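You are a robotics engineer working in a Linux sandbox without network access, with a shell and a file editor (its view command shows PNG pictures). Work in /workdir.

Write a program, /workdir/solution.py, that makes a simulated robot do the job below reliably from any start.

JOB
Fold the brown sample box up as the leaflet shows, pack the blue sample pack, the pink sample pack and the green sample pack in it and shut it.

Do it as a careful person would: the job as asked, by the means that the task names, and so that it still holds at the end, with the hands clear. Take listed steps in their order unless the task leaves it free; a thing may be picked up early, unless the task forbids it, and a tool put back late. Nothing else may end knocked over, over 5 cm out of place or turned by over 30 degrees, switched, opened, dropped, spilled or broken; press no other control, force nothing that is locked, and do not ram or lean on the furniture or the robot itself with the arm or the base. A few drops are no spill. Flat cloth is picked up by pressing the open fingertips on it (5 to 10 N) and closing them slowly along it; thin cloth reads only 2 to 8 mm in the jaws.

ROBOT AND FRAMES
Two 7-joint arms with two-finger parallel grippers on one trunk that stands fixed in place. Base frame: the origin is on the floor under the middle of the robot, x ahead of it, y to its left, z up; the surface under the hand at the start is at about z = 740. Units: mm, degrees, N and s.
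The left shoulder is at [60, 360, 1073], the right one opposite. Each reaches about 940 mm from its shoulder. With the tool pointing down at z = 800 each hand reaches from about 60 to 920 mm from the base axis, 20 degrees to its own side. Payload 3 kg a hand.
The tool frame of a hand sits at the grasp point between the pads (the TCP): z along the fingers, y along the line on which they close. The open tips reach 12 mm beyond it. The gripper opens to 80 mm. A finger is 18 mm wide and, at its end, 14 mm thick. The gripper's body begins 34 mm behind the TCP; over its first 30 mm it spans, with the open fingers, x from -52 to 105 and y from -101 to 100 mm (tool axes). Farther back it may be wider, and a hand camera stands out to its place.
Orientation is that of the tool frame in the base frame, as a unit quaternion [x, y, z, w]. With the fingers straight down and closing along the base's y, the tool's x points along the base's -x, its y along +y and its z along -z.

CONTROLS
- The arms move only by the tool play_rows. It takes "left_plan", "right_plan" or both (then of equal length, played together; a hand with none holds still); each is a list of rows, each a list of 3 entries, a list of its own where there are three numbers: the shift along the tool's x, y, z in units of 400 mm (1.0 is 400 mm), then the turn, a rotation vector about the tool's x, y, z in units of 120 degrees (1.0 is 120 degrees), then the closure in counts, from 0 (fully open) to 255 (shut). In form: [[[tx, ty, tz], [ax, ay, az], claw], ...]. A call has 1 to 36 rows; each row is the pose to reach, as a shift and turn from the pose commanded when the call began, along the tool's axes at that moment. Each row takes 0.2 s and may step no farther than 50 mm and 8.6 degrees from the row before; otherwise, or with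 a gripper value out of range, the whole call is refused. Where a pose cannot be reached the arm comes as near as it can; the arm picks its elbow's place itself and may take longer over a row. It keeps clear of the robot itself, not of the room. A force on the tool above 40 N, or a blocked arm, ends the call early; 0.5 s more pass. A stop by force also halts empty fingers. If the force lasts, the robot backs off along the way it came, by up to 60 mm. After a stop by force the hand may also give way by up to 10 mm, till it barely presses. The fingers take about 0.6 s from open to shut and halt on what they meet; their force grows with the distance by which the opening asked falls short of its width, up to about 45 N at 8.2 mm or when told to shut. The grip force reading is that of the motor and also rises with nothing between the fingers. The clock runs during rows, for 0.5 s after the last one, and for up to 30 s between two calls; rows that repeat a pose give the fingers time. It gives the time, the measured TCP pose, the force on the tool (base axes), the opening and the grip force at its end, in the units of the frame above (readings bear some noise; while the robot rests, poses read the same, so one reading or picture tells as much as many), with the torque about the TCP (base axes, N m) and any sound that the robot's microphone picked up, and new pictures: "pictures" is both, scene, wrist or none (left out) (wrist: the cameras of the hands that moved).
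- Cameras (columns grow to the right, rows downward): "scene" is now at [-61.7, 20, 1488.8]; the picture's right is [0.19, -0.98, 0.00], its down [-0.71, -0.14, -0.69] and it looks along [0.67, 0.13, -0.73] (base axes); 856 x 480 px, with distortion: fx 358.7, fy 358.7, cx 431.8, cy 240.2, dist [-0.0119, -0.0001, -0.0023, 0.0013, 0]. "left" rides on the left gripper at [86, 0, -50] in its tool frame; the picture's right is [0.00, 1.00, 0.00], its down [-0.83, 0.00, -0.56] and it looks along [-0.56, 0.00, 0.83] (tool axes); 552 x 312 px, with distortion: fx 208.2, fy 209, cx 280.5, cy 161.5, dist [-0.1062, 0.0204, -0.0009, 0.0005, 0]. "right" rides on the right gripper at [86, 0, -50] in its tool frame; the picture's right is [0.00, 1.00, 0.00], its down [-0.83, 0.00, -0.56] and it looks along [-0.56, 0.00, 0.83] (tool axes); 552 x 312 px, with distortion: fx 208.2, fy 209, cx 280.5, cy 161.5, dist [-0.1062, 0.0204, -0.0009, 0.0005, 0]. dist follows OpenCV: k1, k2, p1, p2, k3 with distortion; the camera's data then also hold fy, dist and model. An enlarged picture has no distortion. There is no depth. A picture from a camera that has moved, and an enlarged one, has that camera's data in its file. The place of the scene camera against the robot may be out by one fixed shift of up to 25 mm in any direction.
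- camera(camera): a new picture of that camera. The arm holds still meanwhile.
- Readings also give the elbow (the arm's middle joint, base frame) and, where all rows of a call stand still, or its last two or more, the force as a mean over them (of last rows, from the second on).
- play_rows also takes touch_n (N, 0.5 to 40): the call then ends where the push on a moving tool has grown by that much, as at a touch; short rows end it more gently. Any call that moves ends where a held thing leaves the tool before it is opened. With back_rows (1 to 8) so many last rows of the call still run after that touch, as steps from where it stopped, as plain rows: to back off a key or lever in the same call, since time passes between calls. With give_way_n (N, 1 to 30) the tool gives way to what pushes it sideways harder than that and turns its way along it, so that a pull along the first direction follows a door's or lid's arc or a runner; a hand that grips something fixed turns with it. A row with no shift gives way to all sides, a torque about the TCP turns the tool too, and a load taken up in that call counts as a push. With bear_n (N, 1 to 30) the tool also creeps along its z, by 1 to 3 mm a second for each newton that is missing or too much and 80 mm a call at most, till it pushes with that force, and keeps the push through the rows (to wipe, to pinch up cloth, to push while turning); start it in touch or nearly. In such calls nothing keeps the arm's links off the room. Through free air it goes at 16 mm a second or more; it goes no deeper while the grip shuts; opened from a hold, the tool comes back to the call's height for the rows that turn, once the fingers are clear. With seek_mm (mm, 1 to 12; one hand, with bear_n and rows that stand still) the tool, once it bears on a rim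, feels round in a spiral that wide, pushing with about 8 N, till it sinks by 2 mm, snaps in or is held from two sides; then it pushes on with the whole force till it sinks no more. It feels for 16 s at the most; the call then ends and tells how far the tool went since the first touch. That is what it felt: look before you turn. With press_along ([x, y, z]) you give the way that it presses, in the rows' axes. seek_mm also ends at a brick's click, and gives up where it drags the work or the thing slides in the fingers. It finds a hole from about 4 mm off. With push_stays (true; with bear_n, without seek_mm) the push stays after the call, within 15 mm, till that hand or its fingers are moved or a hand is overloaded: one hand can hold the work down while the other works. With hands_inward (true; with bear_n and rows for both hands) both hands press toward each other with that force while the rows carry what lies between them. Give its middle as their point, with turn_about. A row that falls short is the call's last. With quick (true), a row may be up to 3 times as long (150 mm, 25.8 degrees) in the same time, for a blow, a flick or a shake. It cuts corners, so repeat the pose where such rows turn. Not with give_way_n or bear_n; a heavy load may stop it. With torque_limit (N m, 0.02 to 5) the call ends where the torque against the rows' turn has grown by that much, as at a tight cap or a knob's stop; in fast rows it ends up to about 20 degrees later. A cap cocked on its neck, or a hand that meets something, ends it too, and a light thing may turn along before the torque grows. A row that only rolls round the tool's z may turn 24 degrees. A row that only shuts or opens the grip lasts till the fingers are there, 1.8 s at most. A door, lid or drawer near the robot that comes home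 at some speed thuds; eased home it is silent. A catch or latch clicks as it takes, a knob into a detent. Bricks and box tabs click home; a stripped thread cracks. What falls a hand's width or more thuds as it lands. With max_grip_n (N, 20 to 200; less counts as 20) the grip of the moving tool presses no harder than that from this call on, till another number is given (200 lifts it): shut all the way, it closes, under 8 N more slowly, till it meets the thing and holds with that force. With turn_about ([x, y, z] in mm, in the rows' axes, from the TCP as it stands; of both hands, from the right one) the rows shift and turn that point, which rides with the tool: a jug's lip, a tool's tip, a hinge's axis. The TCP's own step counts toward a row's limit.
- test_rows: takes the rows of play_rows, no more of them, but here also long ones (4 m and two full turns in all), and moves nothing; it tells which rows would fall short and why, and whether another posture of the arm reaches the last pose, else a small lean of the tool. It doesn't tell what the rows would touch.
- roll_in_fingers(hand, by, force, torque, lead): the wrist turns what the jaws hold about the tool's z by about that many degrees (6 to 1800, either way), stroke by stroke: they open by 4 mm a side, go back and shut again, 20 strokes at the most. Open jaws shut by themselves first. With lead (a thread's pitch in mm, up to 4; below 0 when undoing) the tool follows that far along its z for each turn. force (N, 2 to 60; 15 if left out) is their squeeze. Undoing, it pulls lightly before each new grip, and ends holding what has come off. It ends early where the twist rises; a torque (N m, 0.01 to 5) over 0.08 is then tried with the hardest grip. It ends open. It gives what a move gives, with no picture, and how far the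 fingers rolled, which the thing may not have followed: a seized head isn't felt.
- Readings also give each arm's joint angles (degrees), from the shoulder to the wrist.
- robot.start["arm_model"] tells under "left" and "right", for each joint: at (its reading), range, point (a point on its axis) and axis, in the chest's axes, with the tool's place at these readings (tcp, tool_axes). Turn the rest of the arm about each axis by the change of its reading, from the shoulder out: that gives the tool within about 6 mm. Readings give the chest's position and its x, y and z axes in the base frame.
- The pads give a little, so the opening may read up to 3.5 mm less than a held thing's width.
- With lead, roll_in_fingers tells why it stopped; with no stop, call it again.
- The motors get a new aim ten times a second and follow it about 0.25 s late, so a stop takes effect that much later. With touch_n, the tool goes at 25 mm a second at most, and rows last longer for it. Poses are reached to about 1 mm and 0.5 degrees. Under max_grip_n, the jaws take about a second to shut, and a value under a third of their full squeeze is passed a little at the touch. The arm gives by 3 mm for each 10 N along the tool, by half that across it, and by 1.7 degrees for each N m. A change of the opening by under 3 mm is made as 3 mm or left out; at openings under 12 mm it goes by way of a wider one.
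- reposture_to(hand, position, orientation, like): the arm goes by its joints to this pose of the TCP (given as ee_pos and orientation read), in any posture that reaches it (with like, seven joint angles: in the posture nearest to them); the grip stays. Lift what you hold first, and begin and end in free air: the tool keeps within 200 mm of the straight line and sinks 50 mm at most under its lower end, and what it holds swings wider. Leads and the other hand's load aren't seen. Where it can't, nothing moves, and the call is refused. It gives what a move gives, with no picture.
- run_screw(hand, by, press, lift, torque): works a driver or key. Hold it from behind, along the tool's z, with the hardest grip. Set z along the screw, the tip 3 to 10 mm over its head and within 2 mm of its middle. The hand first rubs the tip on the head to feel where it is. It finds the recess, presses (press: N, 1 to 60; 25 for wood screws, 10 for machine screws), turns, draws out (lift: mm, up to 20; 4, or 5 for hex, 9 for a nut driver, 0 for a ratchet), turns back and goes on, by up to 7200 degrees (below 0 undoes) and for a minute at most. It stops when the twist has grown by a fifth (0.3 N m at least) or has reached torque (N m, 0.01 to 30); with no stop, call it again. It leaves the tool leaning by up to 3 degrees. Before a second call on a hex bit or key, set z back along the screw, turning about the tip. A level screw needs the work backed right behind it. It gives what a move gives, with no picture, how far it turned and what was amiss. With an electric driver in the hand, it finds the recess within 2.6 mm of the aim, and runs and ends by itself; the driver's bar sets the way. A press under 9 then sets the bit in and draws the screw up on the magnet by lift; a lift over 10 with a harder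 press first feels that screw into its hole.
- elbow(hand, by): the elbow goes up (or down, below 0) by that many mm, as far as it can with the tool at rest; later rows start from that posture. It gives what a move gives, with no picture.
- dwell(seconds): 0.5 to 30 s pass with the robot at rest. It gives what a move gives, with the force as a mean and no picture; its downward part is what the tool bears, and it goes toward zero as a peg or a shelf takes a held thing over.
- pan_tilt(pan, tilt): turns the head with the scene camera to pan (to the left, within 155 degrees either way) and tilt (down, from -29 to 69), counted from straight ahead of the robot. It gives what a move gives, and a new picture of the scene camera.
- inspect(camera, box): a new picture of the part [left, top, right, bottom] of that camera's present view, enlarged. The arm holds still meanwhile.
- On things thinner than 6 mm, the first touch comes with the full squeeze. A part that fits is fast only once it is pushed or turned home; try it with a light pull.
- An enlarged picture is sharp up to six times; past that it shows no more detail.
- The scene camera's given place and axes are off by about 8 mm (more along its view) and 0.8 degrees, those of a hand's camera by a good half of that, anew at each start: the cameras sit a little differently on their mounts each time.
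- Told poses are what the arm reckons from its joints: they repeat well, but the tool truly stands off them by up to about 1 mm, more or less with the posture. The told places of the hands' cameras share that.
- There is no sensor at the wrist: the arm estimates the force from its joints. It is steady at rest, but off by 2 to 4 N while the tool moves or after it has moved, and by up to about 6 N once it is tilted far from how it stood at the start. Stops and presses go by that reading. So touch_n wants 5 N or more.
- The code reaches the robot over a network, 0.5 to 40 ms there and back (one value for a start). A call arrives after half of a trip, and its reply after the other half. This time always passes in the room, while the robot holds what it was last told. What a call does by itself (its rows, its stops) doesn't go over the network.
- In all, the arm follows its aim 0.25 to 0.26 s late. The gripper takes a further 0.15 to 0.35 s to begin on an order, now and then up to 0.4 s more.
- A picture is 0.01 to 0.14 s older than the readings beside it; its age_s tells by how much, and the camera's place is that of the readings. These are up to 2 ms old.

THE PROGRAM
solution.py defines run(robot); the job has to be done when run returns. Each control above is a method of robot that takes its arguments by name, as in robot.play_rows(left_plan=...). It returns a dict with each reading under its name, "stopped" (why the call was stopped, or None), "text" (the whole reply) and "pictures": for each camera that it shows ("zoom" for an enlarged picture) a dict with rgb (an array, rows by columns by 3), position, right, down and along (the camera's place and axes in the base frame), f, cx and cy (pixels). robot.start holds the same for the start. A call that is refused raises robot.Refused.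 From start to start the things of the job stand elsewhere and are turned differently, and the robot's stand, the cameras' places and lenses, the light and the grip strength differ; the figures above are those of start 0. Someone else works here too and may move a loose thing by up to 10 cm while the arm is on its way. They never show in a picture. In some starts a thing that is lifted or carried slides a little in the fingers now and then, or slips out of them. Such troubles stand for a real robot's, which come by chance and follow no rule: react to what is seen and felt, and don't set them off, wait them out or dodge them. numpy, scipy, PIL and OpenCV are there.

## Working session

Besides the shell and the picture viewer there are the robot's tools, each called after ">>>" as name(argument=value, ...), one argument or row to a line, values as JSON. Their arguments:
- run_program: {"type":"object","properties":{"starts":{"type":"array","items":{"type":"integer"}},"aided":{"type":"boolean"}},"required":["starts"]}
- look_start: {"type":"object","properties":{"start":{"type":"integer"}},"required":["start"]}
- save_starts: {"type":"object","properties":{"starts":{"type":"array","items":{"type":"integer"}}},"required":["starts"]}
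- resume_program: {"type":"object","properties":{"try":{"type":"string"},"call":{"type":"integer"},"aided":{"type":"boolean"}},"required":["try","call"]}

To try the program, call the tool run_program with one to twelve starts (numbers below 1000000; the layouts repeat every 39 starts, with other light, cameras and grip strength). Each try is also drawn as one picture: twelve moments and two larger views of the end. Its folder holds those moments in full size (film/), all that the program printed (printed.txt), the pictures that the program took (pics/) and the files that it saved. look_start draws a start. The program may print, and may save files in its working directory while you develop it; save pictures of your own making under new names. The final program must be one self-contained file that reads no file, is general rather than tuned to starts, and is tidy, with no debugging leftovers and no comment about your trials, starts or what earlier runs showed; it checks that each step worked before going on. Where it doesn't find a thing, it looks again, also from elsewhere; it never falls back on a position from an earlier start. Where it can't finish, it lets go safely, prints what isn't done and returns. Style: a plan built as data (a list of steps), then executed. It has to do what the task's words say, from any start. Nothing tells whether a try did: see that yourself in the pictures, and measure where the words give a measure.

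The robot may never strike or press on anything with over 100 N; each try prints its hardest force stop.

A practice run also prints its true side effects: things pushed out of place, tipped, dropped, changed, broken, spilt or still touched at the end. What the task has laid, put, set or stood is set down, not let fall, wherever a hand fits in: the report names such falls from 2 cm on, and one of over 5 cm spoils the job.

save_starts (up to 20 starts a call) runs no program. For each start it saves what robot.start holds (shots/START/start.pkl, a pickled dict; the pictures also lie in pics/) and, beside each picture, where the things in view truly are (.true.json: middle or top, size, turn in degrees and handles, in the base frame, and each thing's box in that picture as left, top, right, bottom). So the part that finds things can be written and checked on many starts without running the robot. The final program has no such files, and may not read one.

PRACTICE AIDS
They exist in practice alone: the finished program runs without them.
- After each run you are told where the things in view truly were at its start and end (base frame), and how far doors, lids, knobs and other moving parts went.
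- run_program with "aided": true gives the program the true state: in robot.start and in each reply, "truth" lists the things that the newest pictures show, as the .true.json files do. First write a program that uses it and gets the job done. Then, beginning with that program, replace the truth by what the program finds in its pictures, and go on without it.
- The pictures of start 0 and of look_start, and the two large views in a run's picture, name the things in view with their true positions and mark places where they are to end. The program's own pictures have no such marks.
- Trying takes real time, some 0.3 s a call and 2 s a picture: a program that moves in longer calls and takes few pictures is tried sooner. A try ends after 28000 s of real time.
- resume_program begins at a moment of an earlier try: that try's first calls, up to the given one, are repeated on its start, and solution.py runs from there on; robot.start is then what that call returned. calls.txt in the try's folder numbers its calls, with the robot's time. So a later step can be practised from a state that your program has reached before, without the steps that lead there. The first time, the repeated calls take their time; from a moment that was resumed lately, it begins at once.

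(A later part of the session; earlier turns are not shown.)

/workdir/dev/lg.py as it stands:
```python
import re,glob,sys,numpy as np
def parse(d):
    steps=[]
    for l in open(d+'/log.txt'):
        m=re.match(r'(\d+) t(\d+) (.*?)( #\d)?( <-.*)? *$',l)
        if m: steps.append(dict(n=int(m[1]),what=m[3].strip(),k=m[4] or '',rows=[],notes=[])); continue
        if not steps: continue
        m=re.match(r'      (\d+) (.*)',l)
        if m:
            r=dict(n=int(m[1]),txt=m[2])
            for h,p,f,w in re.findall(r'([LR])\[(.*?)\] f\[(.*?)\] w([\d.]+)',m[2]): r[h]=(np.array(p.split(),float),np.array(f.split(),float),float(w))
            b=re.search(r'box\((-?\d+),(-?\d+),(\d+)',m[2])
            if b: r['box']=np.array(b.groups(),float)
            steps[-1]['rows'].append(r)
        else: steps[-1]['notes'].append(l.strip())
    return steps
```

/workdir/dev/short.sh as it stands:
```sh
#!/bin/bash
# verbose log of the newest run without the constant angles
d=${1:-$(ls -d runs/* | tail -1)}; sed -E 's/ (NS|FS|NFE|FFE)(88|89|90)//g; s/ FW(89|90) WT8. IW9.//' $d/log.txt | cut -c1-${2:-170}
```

```bash
cd /workdir && dev/short.sh runs/091_start41 175 | awk '/lift the front wall/{s=1} s' | sed 's/NS[78]. FS[78]. //; s/NBE[78]. FBE[78]. //'| head -70
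```

```text
115 t224 lift the front wall 
      116 L[-7.2 -202.3 19.7] f[1.4 -0.8 -1.6] w0.0 g30 R[0.4 34.5 20.9] f[-1.6 1.0 0.3] w0.0 g29 box(523,-40,179) NFE80 FFE79 NBE79 FBE80
      118 L[-7.4 -202.4 15.1] f[3.4 -1.3 3.6] w0.0 g29 R[0.0 35.0 14.9] f[2.4 6.6 16.9] w0.0 g29 box(523,-40,179) NFE80 FFE79 NBE79 FBE80
      119 R[-0.1 34.9 14.9] f[4.0 8.6 24.3] w0.0 g30 box(523,-40,179) NFE80 FFE79 NBE79 FBE80
      120 L[-6.8 -196.2 15.0] f[3.3 -3.1 0.3] w0.0 g29 box(523,-40,179) NFE80 FFE79 NBE79 FBE80
      121 L[-7.2 -194.7 14.8] f[6.0 -13.0 3.4] w0.0 g29 box(523,-39,179) NFE80 FFE79 NBE79 FBE80
      122 L[-7.3 -134.4 105.2] f[-0.1 -3.5 4.8] w0.0 g30 box(524,-40,179) NFE80 FFE79 FW54 WT13 IW12
      123 L[-6.6 -207.9 109.1] f[1.2 1.5 -2.0] w0.0 g30 box(524,-39,179) NFE80 FFE79 FW22
      124 R[-0.7 35.3 88.7] f[-1.1 1.3 -0.9] w0.0 g30 box(524,-40,179) NFE80 FFE79 FW22
      125 L[62.1 -539.5 189.5] f[0.8 0.7 -1.6] w0.0 g30 R[48.4 460.7 189.9] f[-0.5 -1.0 -1.3] w0.0 g30 box(524,-40,179) NFE80 FFE79 FW22
    ok box(524,-40,179) NFE80 FFE79 FW22  err(0.9,0.0,0.2) 
127 t247 roll the inner wall over 
      128 L[-44.5 -226.8 87.7] f[0.7 0.2 1.1] w43.9 g0 R[93.6 52.9 76.8] f[-1.2 0.8 -1.1] w29.9 g0 box(524,-40,179) NFE80 FFE79 FW22
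      130 L[-44.9 -226.7 37.7] f[2.1 0.7 0.4] w43.9 g0 R[93.9 52.7 36.8] f[-0.0 0.2 0.0] w29.9 g0 box(524,-40,179) NFE80 FFE79 FW22
      131 R[93.8 52.7 36.9] f[-0.0 0.9 0.2] w2.6 g38 box(524,-40,179) NFE80 FFE79 FW22
      132 R[93.9 52.7 36.9] f[0.5 2.4 8.2] w2.6 g38 box(524,-40,179) NFE80 FFE79 FW22
      133 L[-45.4 -64.6 59.0] f[1.9 -1.7 14.1] w44.2 g1 box(525,-66,178,t1) NFE106 FFE107 FW91 WT74 IW8
   ! 134 stopped in row 5 (left hand): the force on the tool passed its limit a : 1, the hardest at 51 N
      134 L[-45.5 -58.3 63.0] f[3.1 -0.8 4.8] w34.1 g1 box(526,-67,177,t1) FS87 NFE94 FFE98 FW91 WT77 IW7
   TROUBLE stopped in row 5 (left hand): the force on the tool passed its limit at 51 N (the readings are from after the stop); the commanded pose is now the measured one
      135 L[-44.6 -68.6 119.7] f[0.8 1.0 -1.9] w13.0 g0 box(525,-65,178,t1) NFE85 FFE79 FW48 WT40
      136 R[92.0 53.2 30.9] f[-0.9 1.8 0.2] w32.5 g0 box(526,-65,178) NFE80 FFE79 FW48 WT40
      137 R[94.4 67.7 88.7] f[-0.4 1.2 -0.9] w32.5 g0 box(526,-65,178) NFE80 FFE79 FW48 WT40
      138 L[63.5 -539.5 193.0] f[0.8 0.6 0.1] w13.0 g0 box(526,-65,178) NFE80 FFE79 FW48 WT40
      139 R[45.7 458.8 193.7] f[-0.5 0.5 -1.2] w32.5 g0 box(526,-65,178) NFE80 FFE79 FW48 WT40
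143 t277 roll the inner wall over #2 <- box(526,-65,178) NFE80 FFE79 FW48 WT40 err(1.1,0.2,0.3) FW-11
      144 L[-44.4 -91.9 89.0] f[-0.4 0.2 0.4] w70.2 g0 R[92.8 52.6 76.5] f[-1.9 2.3 -0.7] w29.6 g0 box(526,-65,178) NFE80 FFE79 FW48 WT40
      146 L[-44.5 -92.4 39.2] f[1.4 -0.4 -0.2] w70.2 g0 R[93.8 52.7 36.8] f[-1.0 1.1 -0.7] w29.6 g0 box(521,-103,177) NFE80 FFE63 FW21 WT39
      147 R[93.7 53.2 36.4] f[0.1 2.5 -0.6] w2.6 g38 box(526,-104,178) NFE80 FFE63 FW22 WT38
      148 R[93.4 53.6 35.5] f[-0.6 1.8 2.2] w2.6 g38 box(526,-104,178) NFE80 FFE63 FW21 WT38
   ! 149 stopped in row 23 (left hand): the held thing left the tool; the comma : 1, the hardest at 51 N
      149 L[-47.3 -79.3 36.0] f[1.2 0.5 1.0] w12.2 g0 box(526,-108,177) NFE80 FFE46 FW16 WT70 IW4
      150 L[-46.9 -79.1 33.4] f[-0.9 -5.0 4.1] w12.7 g2 box(526,-109,177) NFE80 FFE46 FW12 WT73 IW5
      151 L[-47.4 -80.9 32.1] f[-3.4 -7.5 5.5] w8.6 g4 box(525,-110,176) NFE80 FFE44 FW11 WT73 IW4
      152 L[-47.6 -81.1 22.7] f[-1.2 -10.6 17.2] w9.1 g7 box(525,-110,176) NFE80 FFE43 WT83 IW5
      153 L[-47.7 -81.0 22.6] f[2.5 -12.5 26.0] w9.4 g6 box(525,-110,176) NFE80 FFE43 WT83 IW5
      154 L[-47.9 -80.3 22.8] f[4.4 -14.0 30.4] w9.6 g9 box(525,-111,176) NFE80 FFE43 WT84 IW5
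      155 L[-48.1 -80.3 22.8] f[3.7 -12.3 30.0] w9.6 g8 box(525,-111,176) NFE80 FFE43 WT84 IW5
      156 L[-48.2 -76.2 22.6] f[2.8 -4.6 30.0] w16.1 g1 box(525,-111,176) NFE80 FFE46 WT85 IW8
      157 L[-45.8 -79.2 25.1] f[-0.0 -2.8 0.1] w16.1 g1 box(526,-109,176) NFE80 FFE47 FW2 WT80 IW7
      158 L[-45.1 -78.2 24.8] f[1.0 -2.1 0.1] w40.0 g0 box(526,-109,177) NFE80 FFE58 FW2 WT79 IW6
      159 L[-45.0 -78.1 88.9] f[3.3 -1.2 -1.4] w40.0 g0 box(526,-106,177) NFE80 FFE63 FW24 WT48
      160 R[93.6 55.0 35.6] f[-0.1 1.0 0.5] w29.6 g0 box(526,-106,177) NFE80 FFE63 FW23 WT48
      161 R[94.1 94.8 105.1] f[-0.8 0.8 -1.9] w29.6 g0 box(526,-106,177) NFE80 FFE63 FW23 WT48
      162 L[75.2 -562.8 184.4] f[1.3 1.1 -0.8] w40.0 g0 R[49.5 439.8 191.6] f[-1.7 0.5 -0.9] w29.6 g0 box(526,-106,177) NFE80 FFE63 FW23 WT48
166 t324 NEED# put the blank back <- box(526,-106,177) NFE80 FFE63 FW23 WT48 err(1.9,-1.8,0.1) FS+6 FFE+15
      167 R[99.1 -0.8 78.7] f[-0.8 1.5 -1.0] w29.6 g0 box(526,-106,177) NFE80 FFE63 FW23 WT48
      169 R[99.0 -0.0 37.9] f[-1.2 1.5 0.2] w29.6 g0 box(526,-106,177) NFE80 FFE63 FW23 WT48
      170 R[98.9 -0.0 37.9] f[-1.7 1.5 0.0] w2.6 g37 box(528,-107,177) NFE80 FFE63 FW23 WT48
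      171 R[108.2 -62.4 38.7] f[-0.3 1.6 -0.2] w2.6 g38 box(521,-40,180) NFE80 FFE63 FW23 WT48
      172 R[108.1 -62.5 39.2] f[-1.1 0.6 -0.6] w30.7 g0 box(522,-40,180) NFE80 FFE63 FW23 WT48
      173 R[107.9 -62.0 89.1] f[-0.9 1.1 -0.5] w30.7 g0 box(522,-40,180) NFE80 FFE63 FW23 WT48
      174 R[38.5 395.2 189.5] f[-1.2 0.6 -0.9] w30.7 g0 box(522,-40,180) NFE80 FFE63 FW23 WT48
    ok box(522,-40,180) NFE80 FFE63 FW23 WT48  err(1.5,-0.5,-0.5) FS+6 FFE+15
176 t342 roll the inner wall over #3 <- box(522,-40,180) NFE80 FFE63 FW23 WT48 err(1.5,-0.5,-0.5) FS+6 FFE+15
      177 L[-44.6 -226.7 86.4] f[1.3 0.1 -2.4] w43.9 g0 R[93.7 52.4 77.1] f[-0.6 0.9 0.3] w30.7 g0 box(522,-40,180) NFE80 FFE63 FW23 WT48
      179 L[-44.7 -227.4 36.2] f[0.4 -0.1 -0.5] w43.9 g0 R[93.7 53.1 37.4] f[0.4 1.4 -0.9] w30.7 g0 box(522,-40,180) NFE80 FFE63 FW19 WT48
      180 R[93.4 53.0 37.3] f[-0.0 1.6 0.4] w2.6 g38 box(523,-40,180) NFE80 FFE63 FW19 WT48
      181 R[93.5 53.0 37.2] f[1.1 3.1 8.3] w2.6 g38 box(523,-40,180) NFE80 FFE63 FW19 WT48
      182 L[-45.2 -64.0 68.4] f[8.6 -3.9 35.3] w43.2 g0 box(524,-40,179) FS81 NFE91 FFE106 FW42 WT108 IW8
   ! 183 stopped in row 3 (left hand): the force on the tool passed its limit a : 2, the hardest at 51 N
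      183 L[-46.7 -63.4 68.6] f[-0.2 1.4 4.4] w38.2 g0 box(525,-42,179) FS82 NFE85 FFE98 FW43 WT105 IW7
   TROUBLE stopped in row 3 (left hand): the force on the tool passed its limit at 44 N (the readings are from after the stop); the commanded pose is now the measured one
      184 L[-45.7 -76.2 123.9] f[1.0 -1.4 0.6] w13.0 g0 box(526,-40,179) NFE80 FFE79 FW23 WT58
      185 R[90.7 53.0 37.2] f[-1.8 1.7 -0.1] w32.5 g0 box(526,-41,179) NFE80 FFE79 FW23 WT58
      186 R[94.3 69.0 94.8] f[0.6 1.3 -1.0] w32.5 g0 box(526,-41,179) NFE80 FFE79 FW23 WT58
      187 L[58.6 -541.7 185.5] f[0.8 -0.1 -0.7] w13.0 g0 box(526,-41,179) NFE80 FFE79 FW23 WT58
      188 R[48.7 459.0 189.7] f[-0.6 -0.1 -0.9] w32.5 g0 box(526,-41,179) NFE80 FFE79 FW23 WT58
192 t372 roll the inner wall over #4 <- box(526,-41,179) NFE80 FFE79 FW23 WT58 err(1.1,0.0,0.1) FW+4
      193 L[-45.1 -222.7 97.0] f[0.9 1.9 -1.8] w43.9 g0 R[93.6 52.9 77.0] f[-0.8 0.5 -1.2] w29.6 g0 box(526,-41,179) NFE80 FFE79 FW23 WT58
```

```bash
cd /workdir && f(){ dev/short.sh runs/091_start$1 175 | awk -v p="$2" '!/^ /{s=($0~p)} s' | sed 's/NS[78]. FS[78]. //; s/NBE[789]. FBE[789]. //; s/FW[89]. WT[78]. IW[0-9]* //; s/ w0.0 g[0-9]*//g'; }; f 40 'far wing' | sed -n '1,16p;70,100p'; echo; f 46 'far wing' | head -40; f 40 'near wing' | head -24
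```

```text
228 t448 fold the far wing up 
      229 L[40.3 168.8 126.9] f[0.7 0.8 2.0] box(608,-57,179,t31) NW91 BW31
      231 L[39.9 221.4 23.3] f[-0.3 2.8 0.7] box(608,-57,179,t31) NW91 BW31
      232 R[-144.8 244.0 19.4] f[1.3 0.9 -0.9] box(608,-57,179,t31) NW91 BW31
      233 L[39.5 221.4 16.4] f[2.9 -4.5 11.2] R[-144.8 244.6 14.5] f[1.5 1.1 3.0] box(609,-57,179,t31) NW91 BW31
      234 L[39.7 221.5 15.5] f[3.3 -5.8 17.2] box(609,-57,179,t31) NW91 BW31
      235 L[39.6 221.5 15.1] f[4.8 -7.4 21.0] box(609,-57,179,t31) NW91 BW31
      236 L[39.6 221.6 15.0] f[5.6 -8.1 22.8] box(609,-58,179,t31) NW91 BW31
      237 R[-140.7 244.1 15.0] f[-5.9 -1.7 -0.4] box(609,-58,179,t31) NW91 BW31
      238 R[-138.2 246.4 16.2] f[-15.4 1.1 -1.2] box(610,-59,179,t31) NW91 FW2 BW31
      239 R[-116.4 244.2 44.7] f[-0.0 2.1 -0.9] box(610,-59,178,t31) NW91 BW31
   TROUBLE the fingertip has slipped off the edge
      240 R[-113.2 256.4 103.0] f[0.3 1.4 -0.1] box(610,-59,178,t31) NW91 BW31
      241 L[39.7 209.1 60.1] f[-1.1 1.9 -0.6] box(610,-56,178,t31) NW91 BW31
      242 R[130.7 455.1 189.0] f[-0.5 0.8 -0.9] box(610,-56,178,t31) NW91 BW31
      243 L[139.1 -544.0 190.2] f[-0.4 0.1 -0.1] box(610,-56,178,t31) NW91 BW31
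      310 L[39.1 221.0 15.7] f[3.8 -4.8 18.2] box(616,-55,176,t31) NW91 BW31
      311 L[39.1 221.0 15.5] f[4.9 -5.9 20.4] box(616,-55,176,t31) NW91 BW31
      312 L[39.1 221.1 15.3] f[5.2 -6.6 21.8] box(616,-55,176,t31) NW91 BW31
      313 R[-140.1 244.0 14.7] f[-8.8 -0.0 -0.6] box(616,-55,176,t31) NW91 BW31
      314 R[-137.6 246.5 15.4] f[-17.2 2.6 -1.1] box(617,-57,175,t31) NW91 BW31
      315 R[-119.4 246.9 47.9] f[-9.6 6.2 2.9] box(618,-57,175,t31) NW91 FW57 BW31
      316 R[-143.0 244.5 17.4] f[-0.9 1.0 -2.7] box(618,-57,175,t31) NW91 FW25 BW31
      317 R[-77.3 243.6 24.1] f[-3.2 -1.0 2.3] box(619,-58,175,t31) NW91 FW157 BW31
      319 R[-106.9 244.5 91.7] f[-0.2 -1.0 -1.3] box(619,-58,175,t31) NW91 FW91 BW31
      320 R[116.0 463.2 190.0] f[-0.2 0.3 -1.7] box(619,-58,175,t31) NW91 FW91 BW31
      321 L[40.1 168.6 126.9] f[-1.8 1.7 -0.8] box(619,-57,175,t30) NW91 FW91 BW31
      322 L[173.7 -535.6 190.2] f[0.7 0.5 -1.7] box(619,-57,175,t30) NW91 FW91 BW31
    ok box(619,-57,175,t30) NW91 FW91 BW31  err(-3.7,-0.8,0.1) 

223 t453 fold the far wing up 
      224 L[39.5 168.4 127.0] f[1.1 1.9 1.2] box(575,-52,180,t31) NW91 BW31
      226 L[39.9 220.7 23.0] f[1.8 1.2 2.6] box(575,-52,180,t31) NW91 BW31
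      227 R[-145.1 245.0 20.1] f[-0.4 0.6 -0.1] box(575,-52,180,t31) NW91 BW31
      228 L[39.4 221.5 16.6] f[5.2 -2.9 13.0] R[-144.6 244.8 14.9] f[-0.5 1.3 3.8] box(575,-53,180,t31) NW91 BW31
      229 L[39.2 221.7 15.9] f[6.6 -2.2 18.6] box(576,-53,180,t31) NW91 BW31
      230 L[39.2 221.7 15.6] f[7.7 -3.8 22.2] box(576,-53,180,t31) NW91 BW31
      231 L[39.2 221.7 15.5] f[6.2 -3.4 23.7] box(576,-53,180,t31) NW91 BW31
      232 R[-138.9 245.0 14.8] f[-3.1 1.4 1.2] box(576,-53,180,t31) NW91 BW31
      233 R[-136.3 245.4 15.5] f[-16.5 1.4 -0.6] box(576,-53,180,t31) NW91 BW31
      234 R[-135.5 246.2 16.0] f[-18.4 1.2 0.0] box(576,-54,180,t31) NW91 BW31
      235 R[-114.9 243.7 45.1] f[-1.2 0.7 0.2] box(577,-54,179,t31) NW91 BW31
   TROUBLE the fingertip has slipped off the edge
      236 R[-109.5 256.4 103.4] f[0.0 1.2 -0.6] box(577,-54,179,t31) NW91 BW31
      237 L[40.1 208.0 61.1] f[1.5 1.8 0.2] box(577,-52,179,t31) NW91 BW31
      238 R[106.6 458.8 189.3] f[0.1 0.6 0.0] box(577,-52,179,t31) NW91 BW31
      239 L[100.5 -541.3 190.5] f[1.7 1.6 2.3] box(577,-52,179,t31) NW91 BW31
243 t493 fold the far wing up #2 <- box(577,-52,179,t31) NW91 BW31 err(-1.3,0.7,0.8) 
      244 L[40.3 168.7 126.7] f[1.7 0.4 2.0] box(577,-52,179,t31) NW91 BW31
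      246 L[40.5 220.7 23.2] f[2.3 0.7 1.8] box(577,-52,179,t31) NW91 BW31
      247 R[-145.0 245.1 19.3] f[-1.0 1.1 0.2] box(577,-52,179,t31) NW91 BW31
      248 L[39.6 221.4 16.2] f[4.8 -2.5 12.4] R[-145.0 245.2 15.0] f[-0.0 1.2 4.6] box(577,-52,179,t31) NW91 BW31
      249 L[39.6 221.6 16.0] f[7.4 -5.8 19.0] box(577,-52,179,t31) NW91 BW31
      250 L[39.4 221.8 15.7] f[8.4 -6.8 22.1] box(577,-52,179,t31) NW91 BW31
      251 L[39.4 221.8 15.7] f[6.3 -4.2 22.9] box(577,-52,179,t31) NW91 BW31
      252 L[39.4 221.8 15.6] f[6.9 -4.9 24.8] box(577,-52,179,t31) NW91 BW31
      253 R[-138.9 244.9 14.8] f[-1.2 1.0 1.1] box(577,-52,179,t31) NW91 BW31
      254 R[-136.4 244.6 15.1] f[-12.0 0.5 -0.7] box(577,-52,179,t31) NW91 BW31
      255 R[-135.3 245.3 16.0] f[-16.5 0.1 -0.6] box(577,-53,179,t31) NW91 BW31
      256 R[-117.2 246.0 48.1] f[-9.1 0.6 4.6] box(578,-53,179,t31) NW91 FW57 BW31
      257 R[-141.3 244.3 18.0] f[-1.1 0.6 0.1] box(578,-53,179,t31) NW91 FW25 BW31
      258 R[-75.2 243.8 24.3] f[-2.3 -0.7 3.8] box(578,-53,179,t31) NW91 FW157 BW31
      260 R[-104.7 243.9 91.1] f[-0.5 0.6 -0.8] box(578,-53,179,t31) NW91 FW91 BW31
      261 R[104.5 460.9 189.9] f[0.1 0.4 0.3] box(578,-53,179,t31) NW91 FW91 BW31
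      262 L[39.9 168.2 126.6] f[0.9 1.3 0.2] box(578,-52,179,t31) NW91 FW91 BW31
      263 L[107.4 -539.3 189.8] f[0.9 1.2 2.5] box(578,-52,179,t31) NW91 FW91 BW31
    ok box(578,-52,179,t31) NW91 FW91 BW31  err(-0.6,0.7,0.1) 
204 t390 fold the near wing up 
      205 R[-45.3 181.9 177.3] f[-1.0 0.5 -0.3] box(606,-43,179) BW36
      207 R[-44.5 260.9 23.6] f[-1.5 1.3 -1.9] box(606,-55,179,t31) BW31
      208 L[144.8 217.9 20.0] f[-0.3 2.6 0.9] box(606,-55,179,t31) BW31
      209 L[144.8 217.1 13.2] f[-0.5 2.0 1.9] R[-44.6 260.9 15.8] f[3.7 1.1 12.8] box(606,-56,179,t31) BW31
      210 R[-44.6 261.1 15.0] f[5.7 1.7 19.3] box(606,-56,179,t31) BW31
      211 R[-44.6 261.1 15.0] f[6.0 1.6 19.9] box(606,-56,179,t31) BW31
      212 R[-44.7 261.1 14.9] f[6.7 1.7 22.0] box(606,-56,179,t31) BW31
      213 L[135.6 217.3 12.5] f[6.5 0.6 0.8] box(606,-56,179,t31) BW31
      214 L[134.6 217.5 12.3] f[8.1 -0.0 1.6] box(607,-56,179,t31) BW31
      215 L[118.0 217.8 44.4] f[9.6 -2.8 2.7] box(609,-56,179,t31) NW52 BW31
      216 L[140.7 217.6 18.0] f[-1.6 2.2 1.9] box(609,-56,179,t31) NW22 BW31
      217 L[74.3 217.9 22.4] f[0.5 0.0 6.2] box(609,-56,179,t31) NW156 BW31
      219 L[105.6 216.9 87.8] f[-2.4 1.1 -0.5] box(609,-56,179,t31) NW91 BW31
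   ! 220 left hand out of reach, approached as far as the arm can: row 2 (row 2: the arm would meet the other arm; short by 11.0 mm and 0.0 degrees)
      220 L[105.5 217.2 145.4] f[-0.6 0.5 -1.3] box(609,-56,179,t31) NW91 BW31
   TROUBLE left hand out of reach, approached as far as the arm can: row 2 (row 2: the arm would meet the other arm; short by 11.0 mm and 0.0 degrees)
      221 L[117.4 205.4 202.4] f[-0.7 2.5 -1.2] box(609,-56,179,t31) NW91 BW31
      222 R[-45.1 273.8 63.6] f[-0.3 0.8 -2.0] box(608,-57,179,t31) NW91 BW31
      223 L[134.9 -542.3 189.8] f[-0.9 -0.4 0.4] box(608,-57,179,t31) NW91 BW31
      224 R[130.6 456.8 190.6] f[-0.8 0.8 -0.7] box(608,-57,179,t31) NW91 BW31
    ok box(608,-57,179,t31) NW91 BW31  err(-3.6,-0.8,0.5) 
```

```bash
cd /workdir && cat dev/e1.py; python3 dev/e1.py 091 2>&1 | tail -70 | cut -c1-150
```

```text
exec(open('dev/lg.py').read())
np.set_printoptions(precision=1,suppress=True)
for key,ab in (('near side','NS'),('far side','FS'),('lift the front','FW'),('near wing','NW'),('far wing','FW'),('flap','F')):
  print(key)
  for d in sorted(glob.glob(f'runs/{sys.argv[1]}*')):
    for s in parse(d):
        if key in s['what'] and s['rows']:
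            R=s['rows']; 
            for i in range(2,len(R)):
                h=[h for h in 'LR' if h in R[i]]
                if len(h)==1 and R[i][h[0]][0][2]>35 and h[0] in R[i-1]:
                    h=h[0]; ang=re.findall(r' '+ab+r'(\d+)',R[i]['txt']); 
                    print('  ',d[-2:],s['k'],h,R[i-1][h][1],'top',R[i][h][1],ang[-1:] ,R[i].get('box',0)-R[0].get('box',0)); break
   41  R [-15.2   0.6  -0.5] top [-8.   3.1  3.7] ['57'] [-1. -1. -1.]
   42  R [-15.5  -0.7   0.4] top [-8.4  1.9  5.1] ['59'] [-1. -1. -1.]
   43  R [-12.2   0.3   1.8] top [-1.2  0.1  0.2] [] [-1. -1. -1.]
   43  #2 R [-15.    2.    0.8] top [-8.2  4.6  4.3] ['58'] [-1. -1. -1.]
   44  R [-11.3   2.2   0.3] top [-0.9  2.3 -2.2] [] [-1. -1.  0.]
   44  #2 R [-13.1   2.1  -1.3] top [-7.6  4.4  2.5] ['57'] [-1. -2. -1.]
   45  R [-14.  -1.  -1.] top [-10.2   6.6   6.2] ['58'] [-2. -1. -1.]
   46  R [-15.6   1.1  -0.7] top [-9.3  3.9  3. ] ['59'] [-1. -1. -1.]
   47  R [-13.   -0.1  -1. ] top [-6.8  1.5  5.7] ['59'] [-1. -1. -1.]
   49  R [-14.9  -1.   -0.7] top [-8.5  1.8  4.7] ['58'] [ 0. -1. -1.]
   51  R [-11.    0.5  -0.3] top [-5.4  4.9  2.5] ['57'] [ 0. -1. -1.]
   54  R [-13.2   2.1   1.1] top [-7.9  6.9  4.9] ['58'] [-1. -1. -1.]
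   59  R [-12.3  -4.5   6.7] top [-9.  -0.5  6.1] ['55'] [5. 0. 0.]
lift the front
   40  L [  5.6 -11.8   4.1] top [-0.2 -3.5  2.5] ['55'] [1. 0. 0.]
   41  L [  6.  -13.    3.4] top [-0.1 -3.5  4.8] ['54'] [1. 0. 0.]
   42  L [  2.2 -11.    5.1] top [-0.3 -5.8  2.7] ['54'] [1. 0. 0.]
   43  L [ 0.9 -8.4  7.7] top [-0.7 -3.   5.3] ['54'] [1. 1. 0.]
   44  L [  2.8 -14.    6.3] top [-1.4 -5.8  2. ] ['54'] [1. 1. 0.]
   45  L [  4.9 -14.7   7. ] top [ 0.9 -4.5  1.8] ['55'] [0. 0. 0.]
   46  L [  4.5 -14.3   9. ] top [-0.2 -2.1  6.1] ['55'] [1. 0. 0.]
   47  L [ 3.1 -9.1  3.8] top [-1.1 -3.9  3.3] ['54'] [1. 0. 0.]
   49  L [  3.6 -12.5   5.4] top [ 0.  -5.3  3.7] ['54'] [1. 1. 0.]
   51  L [  2.  -13.5   3. ] top [-1.3 -3.1  2.8] ['53'] [1. 0. 0.]
   54  L [  2.3 -12.4   4.8] top [-1.5 -4.9  2.1] ['54'] [0. 0. 0.]
   59  L [ 0.8 -9.5  5.5] top [-1.1 -4.4  4.6] ['55'] [1. 0. 0.]
near wing
   40  L [ 8.1 -0.   1.6] top [ 9.6 -2.8  2.7] ['52'] [  3. -13.   0.]
   42  L [ 9.2 -1.5  2.7] top [10.1 -6.8  4.7] ['51'] [  4. -12.  -1.]
   43  L [ 9.5 -2.9  0.5] top [ 8.4 -5.3  4. ] ['55'] [  2. -12.   0.]
   44  L [ 8.6 -3.2  1.3] top [ 7.4 -4.4  5.2] ['53'] [  4. -13.  -1.]
   45  L [10.6 -3.5  0.8] top [ 9.5 -3.1  2.6] ['54'] [  2. -13.  -1.]
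   46  L [10.  -1.4  5.1] top [ 8.1 -3.3  4.4] ['53'] [  2. -13.   0.]
   47  L [11.2 -1.   4.2] top [ 8.8 -2.6  3. ] ['51'] [  4. -12.   0.]
   49  L [ 8.3 -2.1  2.1] top [ 8.5 -4.3  3.3] ['53'] [  4. -13.   0.]
   51  L [ 8.8 -1.1  0.3] top [ 7.2 -4.   2.9] ['56'] [  4. -12.   0.]
   54  L [11.2 -2.1  4. ] top [10.  -5.   3.9] ['51'] [  3. -12.   0.]
   59  L [10.8 -3.1  1.9] top [10.4 -2.5  5.3] ['56'] [  3. -13.  -1.]
far wing
   40  R [-15.4   1.1  -1.2] top [-0.   2.1 -0.9] ['89'] [ 2. -2. -1.]
   40  #2 R [-18.3   2.6  -1.8] top [-0.1  0.8 -1.4] ['89'] [ 3. -2.  0.]
   40  #3 R [-19.    2.5  -0.8] top [ 0.8  0.8 -1.9] ['89'] [ 1. -1.  0.]
   40  #4 R [-16.1   3.2  -0.3] top [-1.4 -0.4 -1.8] ['89'] [ 2. -2. -1.]
   40  #5 R [-17.2   2.6  -1.1] top [-9.6  6.2  2.9] ['57'] [ 2. -2. -1.]
   42  R [-14.8   0.9   1.9] top [-8.8  4.1  5.3] ['57'] [ 1. -2.  0.]
   43  R [-16.9   0.8  -0.4] top [-7.5  3.8  4.5] ['58'] [ 1. -1. -1.]
   44  R [-20.8   2.5  -1.9] top [-1.3  1.3 -1.3] ['89'] [ 2. -2. -1.]
   44  #2 R [-20.1   2.3  -0.8] top [-1.7  1.1 -1.3] ['89'] [ 1. -2.  0.]
   44  #3 R [-20.    3.9  -1.3] top [-10.4   5.4   5. ] ['58'] [ 0. -2.  0.]
   45  R [-17.4  -0.    0. ] top [-2.   0.3  0.6] ['89'] [ 1. -2.  0.]
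   45  #2 R [-17.    1.2  -0.5] top [-9.9  4.5  4.5] ['57'] [ 2. -2. -1.]
   46  R [-18.4   1.2   0. ] top [-1.2  0.7  0.2] ['89'] [ 2. -2. -1.]
   46  #2 R [-16.5   0.1  -0.6] top [-9.1  0.6  4.6] ['57'] [ 1. -1.  0.]
   47  R [-18.7   1.1  -0.8] top [-7.8  1.8  3.3] ['58'] [ 1. -2. -1.]
   49  R [-15.2  -0.1  -1.5] top [-9.4  2.6  2.7] ['58'] [ 1. -2. -1.]
   51  R [-13.6   1.2  -1.3] top [-6.3  2.5  3.8] ['58'] [ 1. -2.  0.]
   54  R [-15.8   2.3  -1.5] top [-9.9  6.5  4.2] ['57'] [ 0. -2. -1.]
   59  R [-16.9  -0.4   0.8] top [-7.5  2.3  5.2] ['58'] [ 2. -2.  0.]
flap
   40  R [ 3.4 11.1  3.9] top [4.1 9.  4.1] ['57'] [ 1. -1.  0.]
   42  R [ 1.5 10.   6.1] top [1.9 8.1 7.4] ['57'] [0. 0. 0.]
   43  R [ 1.9 12.8  4.9] top [ 1.4 10.6  6.3] ['56'] [1. 0. 0.]
   44  R [ 2.5 10.9  2.5] top [-1.8  9.1  4.4] ['57'] [1. 0. 0.]
   45  R [ 1.2 15.5  5.8] top [ 1.7 10.7  7.5] ['57'] [ 1. -1.  0.]
   46  R [ 0.8 13.1  3.7] top [0.1 9.4 5.9] ['57'] [ 0. -1.  0.]
   47  R [ 0.8 11.1  3.3] top [0.5 8.5 5.3] ['55'] [1. 0. 0.]
   49  R [-0.5 13.6  2.9] top [-0.9 10.2  6.3] ['58'] [0. 0. 0.]
   51  R [ 2.4 14.1  3.4] top [3.7 9.4 6.1] ['57'] [ 0. -1.  0.]
   54  R [ 3.6 17.7  4.9] top [ 0.3 10.4  7.6] ['57'] [0. 0. 0.]
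   59  R [ 2.2 13.2  2.5] top [2.4 8.5 7.5] ['59'] [  0. -12.   0.]
```

```bash
cd /workdir && ls && wc -l src/*.py && cat src/a_base.py
```

```text
L
P
S
__pycache__
arm.py
dev
dump.py
feas.py
fin
geo.py
m.png
mk
mont.py
mr
mx
pics
prof.py
rect.py
runs
shots
solution.py
src
src_v1
src_v2
src_v3
src_v4
src_v5
start0
stats.py
t_a.py
  303 src/a_base.py
  532 src/b_eyes.py
   55 src/b_truth.py
  827 src/c_job.py
  116 src/z_debug.py
 1833 total
"""Folds a flat mailer box up, packs three sample packs in it and shuts it.

Lengths are in mm and angles in degrees.  The box frame has its origin on the table under the
middle of the box's floor, y toward the lid and z up.  The box is worked on with the lid to the
robot's right, so that its +x side is the near one.
"""
from collections import namedtuple
from contextlib import suppress
from functools import partial

import cv2
import numpy as np
from scipy.optimize import least_squares
from scipy.spatial.transform import Rotation

TABLE = 740.0                 # height of the table top
CARD = 2.7                    # thickness of the card
PACK = (104.0, 40.0, 18.0)
COLOURS = ('blue', 'pink', 'green')

# The blank, as distances from the middle of the floor or between creases.
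SIDE_X, END_Y, EAR_Y, WING_X = 91.5, 81.6, 78.2, 87.0
WALL, WALL_TOP, INNER_WALL, LID, FLAP, WING = 48.1, 6.8, 47.2, 153.0, 39.4, 39.5

# The hands.
HANDS = ('left', 'right')
TIP, FINGER, HALF_PAD = 11.7, 14.0, 9.0   # tip beyond the TCP, its thickness and half its width
SHOULDER = {'left': (60.0, 360.0), 'right': (60.0, -360.0)}
REST_JOINTS = [-115.6, 49.4, 96.0, 144.3, -59.5, 61.2, -67.3]   # elbow out, clear of the view


class Trouble(Exception):
    """A step could not go on as planned."""


# ---------------------------------------------------------------------------------- geometry

def vec(*values):
    return np.array(values, float)


def unit(v):
    return np.asarray(v, float) / np.linalg.norm(v)


def heading(angle):
    return vec(np.cos(np.radians(angle)), np.sin(np.radians(angle)))


def wrap(angle, period=360):
    return (angle + period / 2) % period - period / 2


def turn(axis, angle):
    return Rotation.from_rotvec(unit(axis) * np.radians(angle)).as_matrix()


def angle_between(a, b):
    return np.degrees(Rotation.from_matrix(a.T @ b).magnitude())


def axes(z, x):
    """The orientation with this z axis and its x axis as near to x as can be."""
    z = unit(z)
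    x = unit(x - z * np.dot(x, z))
    return np.column_stack([x, np.cross(z, x), z])


def sweep(first, last, step):
    """Evenly spaced values from first to last, at most step apart."""
    return np.linspace(first, last, int(np.ceil(abs(last - first) / step)) + 1)


def clearance(a, b):
    """The distance, seen from above, between the hulls of two sets of points; below 0 where they overlap."""
    return ((b[:, :2] @ BEARINGS).min(0) - (a[:, :2] @ BEARINGS).max(0)).max()


BEARINGS = heading(np.arange(0, 360, 0.5))
UP = vec(0, 0, 1)
DOWNWARD = axes(-UP, vec(-1, 0, 0))


class Pose(namedtuple('Pose', 'p R gap')):
    """Place and orientation of a TCP, and the opening of its jaws."""

    def moved(self, shift):
        return self._replace(p=self.p + shift)

    def raised(self, height):
        return self.moved(UP * height)

    def opened(self, gap):
        return self._replace(gap=gap)


class Frame:
    """A place on the table and a turn about the vertical."""

    def __init__(self, x, y, yaw):
        self.x, self.y, self.yaw = x, y, yaw
        self.origin, self.R = vec(x, y, TABLE), turn(UP, yaw)

    def to_base(self, points):
        return self.origin + np.asarray(points, float) @ self.R.T

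    def to_local(self, points):
        return (np.asarray(points, float) - self.origin) @ self.R

    def tool(self, tip, z, x, gap=0):
        """The pose with the middle of the fingertips at tip; all given in this frame."""
        return Pose(self.to_base(tip - unit(z) * TIP), self.R @ axes(z, x), gap)

    def toward(self, other, share):
        return Frame(*(vec(self.x, self.y) * (1 - share) + vec(other.x, other.y) * share),
                     self.yaw + wrap(other.yaw - self.yaw) * share)

    def near(self, other, distance, angle):
        return (np.linalg.norm(self.origin - other.origin) < distance
                and abs(wrap(self.yaw - other.yaw)) < angle)


# -------------------------------------------------------------------------------------- arms

def other(hand):
    return 'right' if hand == 'left' else 'left'


def rest_pose(hand, gap):
    side = 1 if hand == 'left' else -1
    return Pose(vec(470, 500 * side, 930), turn(UP, -90 * side) @ DOWNWARD, gap)


def yaw_and_tilt(R, hand):
    """Splits an orientation into a turn within this wrist's range and a tilt vector."""
    axis = np.cross(-UP, R[:, 2])
    size = np.linalg.norm(axis)
    tilt = axis * np.arctan2(size, -R[2, 2]) / max(size, 1e-9)
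    x = Rotation.from_rotvec(-tilt).apply(R[:, 0])
    middle = -60 if hand == 'left' else 60
    return middle + wrap(np.degrees(np.arctan2(-x[1], -x[0])) - middle), tilt


def between(a, b, share):
    rotvec = Rotation.from_matrix(a.R.T @ b.R).as_rotvec()
    return Pose(a.p + (b.p - a.p) * share, a.R @ Rotation.from_rotvec(rotvec * share).as_matrix(), b.gap)


def row(start, pose):
    rotvec = Rotation.from_matrix(start.R.T @ pose.R).as_rotvec()
    return [(start.R.T @ (pose.p - start.p) / 400).tolist(), (np.degrees(rotvec) / 120).tolist(),
            int(round(255 * (1 - np.clip(pose.gap, 0, 80) / 80)))]


class Arms:
    """Moves the hands through poses given in the base frame."""

    def __init__(self, robot):
        self.robot, self.readings, self.clicks = robot, dict(robot.start), 0
        self.aim = {hand: self.measured(hand) for hand in HANDS}
        self.aim_is_exact = dict.fromkeys(HANDS, False)
        self.holder = 'right'     # the hand that steadies the work

    def call(self, control, **arguments):
        try:
            reply = getattr(self.robot, control)(**arguments)
        except self.robot.Refused as refusal:
            raise Trouble(f'{control} was refused: {refusal}')
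        self.readings.update(reply)
        self.clicks += sum(line.count('click') for line in reply['text'].split('\n') if 'heard' in line)
        return reply

    def measured(self, hand):
        R = Rotation.from_quat(self.readings[hand + '_orientation']).as_matrix()
        return Pose(vec(*self.readings[hand + '_ee_pos']), R, self.width(hand))

    def width(self, hand):
        return self.readings[hand + '_grip_width']

    def force(self, hand):
        return vec(*self.readings[hand + '_wrist_force'])

    def wait(self, seconds):
        self.call('dwell', seconds=seconds)

    def move(self, paths, step=45.0, **options):
        """Runs each hand along its list of poses, in rows of at most step mm."""
        rows, last = [], self.aim
        for poses in zip(*paths.values()):
            goal = dict(zip(paths, poses))
            count = max(max(np.linalg.norm(goal[h].p - last[h].p) / step,
                            angle_between(last[h].R, goal[h].R) / 8, 1) for h in goal)
            shares = np.linspace(0, 1, int(np.ceil(count)) + 1)[1:]
            rows += [{h: between(last[h], goal[h], share) for h in goal} for share in shares]
            last = goal
        while rows:
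            count = 1
            while count < min(36, len(rows)) and all(
                    angle_between(self.aim[h].R, rows[count][h].R) < 115 for h in paths):
                count += 1
            batch, rows = rows[:count], rows[count:]
            plans = {h + '_plan': [row(self.aim[h], r[h]) for r in batch] for h in paths}
            reply = self.call('play_rows', **plans, **options)
            self.aim = {**self.aim, **batch[-1]}
            short = [line for line in reply['text'].split('\n') if 'out of reach' in line]
            if short or 'bear_n' in options:
                self.aim_is_exact.update(dict.fromkeys(paths, False))
            why = reply['stopped'] or (short[0] if short and not all(map(self.arrived, paths)) else None)
            if why:
                for hand in HANDS if 'limit' in why else paths:
                    self.aim[hand] = self.measured(hand).opened(self.aim[hand].gap)
                    self.aim_is_exact[hand] = False
                if 'held thing left' not in why:
                    raise Trouble(why)
                self.move({h: [batch[-1][h]] for h in paths}, step=min(step, 10), **options)

    def given(self, hand):
        """How far the hand stands off its aim."""
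        return self.measured(hand).p - self.aim[hand].p

    def arrived(self, hand):
        return np.linalg.norm(self.given(hand)) < 3 and angle_between(self.measured(hand).R, self.aim[hand].R) < 2

    def go(self, hand, *poses, **options):
        self.move({hand: poses}, **options)

    def grip(self, hand, gap, **options):
        self.go(hand, self.aim[hand].opened(gap), **options)

    def feel(self, hand, goal, force):
        """Goes straight toward goal; tells whether it touched something on the way."""
        start = self.aim[hand]
        try:
            self.go(hand, goal, step=5, touch_n=force)
        except Trouble as trouble:
            if 'as much as was asked' not in str(trouble):
                raise
            way = unit(goal.p - start.p)
            self.aim[hand] = goal._replace(p=start.p + way * (way @ (self.aim[hand].p - start.p)))
            return True
        return False

    def bear(self, hand, force, free):
        """Presses down with this force; free is the force read before the touch."""
        for _ in range(4):
            missing = force - (self.force(hand) - free)[2]
            if abs(missing) < 1.5:
                break
            self.go(hand, self.aim[hand].raised(-np.clip(missing / 2.6, -6, 6)), step=2)

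    def crossing(self, hand, goal, z, count):
        """Poses at the height z on the straight way to goal, turning within the wrist's range."""
        start = self.aim[hand]
        (yaw0, tilt0), (yaw1, tilt1) = yaw_and_tilt(start.R, hand), yaw_and_tilt(goal.R, hand)
        a, b = vec(*start.p[:2], z), vec(*goal.p[:2], z)
        poses = [start._replace(p=a)]
        for k in np.linspace(0, 1, count + 1)[1:]:
            tilt = Rotation.from_rotvec(tilt0 + (tilt1 - tilt0) * k).as_matrix()
            poses.append(Pose(a + (b - a) * k, tilt @ turn(UP, yaw0 + (yaw1 - yaw0) * k) @ DOWNWARD, goal.gap))
        return poses

    def travel(self, goals, height=110):
        """Rises to at least this height over the table, crosses over and comes down at the goals."""
        turns = [abs(yaw_and_tilt(goal.R, h)[0] - yaw_and_tilt(self.aim[h].R, h)[0]) for h, goal in goals.items()]
        count = int(max(turns) // 30) + 1
        self.move({h: self.crossing(h, goal, max(TABLE + height, self.aim[h].p[2], goal.p[2]), count) + [goal]
                   for h, goal in goals.items()})

    def settle(self, hand):
        """Goes to the rest pose by the joints, which also makes the aim exact again."""
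        pose = rest_pose(hand, self.aim[hand].gap)
        self.call('reposture_to', hand=hand, position=pose.p.tolist(), like=REST_JOINTS,
                  orientation=Rotation.from_matrix(pose.R).as_quat().tolist())
        self.aim[hand], self.aim_is_exact[hand] = pose, True

    def away(self, hands):
        return [hand for hand in hands if np.linalg.norm(self.aim[hand].p - rest_pose(hand, 0).p) > 1]

    def park(self, *hands):
        hands = hands or HANDS
        if self.away(hands):
            self.travel({hand: rest_pose(hand, self.aim[hand].gap) for hand in self.away(hands)})
        for hand in hands:
            bent = np.abs(np.subtract(self.readings[hand + '_joint angles'], REST_JOINTS)).max()
            if bent > 8 or not self.aim_is_exact[hand] or not self.arrived(hand):
                self.settle(hand)

    def let_go(self):
        """Sets down what is held, draws the hands back along their fingers (the steadying one last) and parks them."""
        for hand in self.away((other(self.holder), self.holder)):
            with suppress(Trouble):
                if self.width(hand) > 30 and self.aim[hand].gap == 0:
                    self.feel(hand, self.aim[hand].raised(TABLE - self.aim[hand].p[2]), 7)
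                    self.grip(hand, self.width(hand) + 6, max_grip_n=200)
                elif 1.5 < self.width(hand) < 30:
                    self.grip(hand, min(self.width(hand) + 30, 42))
                self.go(hand, self.aim[hand].moved(-self.aim[hand].R[:, 2] * 60), step=15)
        for height in (230, 160):
            for hand in sorted(self.away(HANDS), key=lambda h: -self.aim[h].p[2]):
                with suppress(Trouble):
                    self.travel({hand: rest_pose(hand, self.aim[hand].gap)}, height)
        for hand in HANDS:
            self.settle(hand)
```

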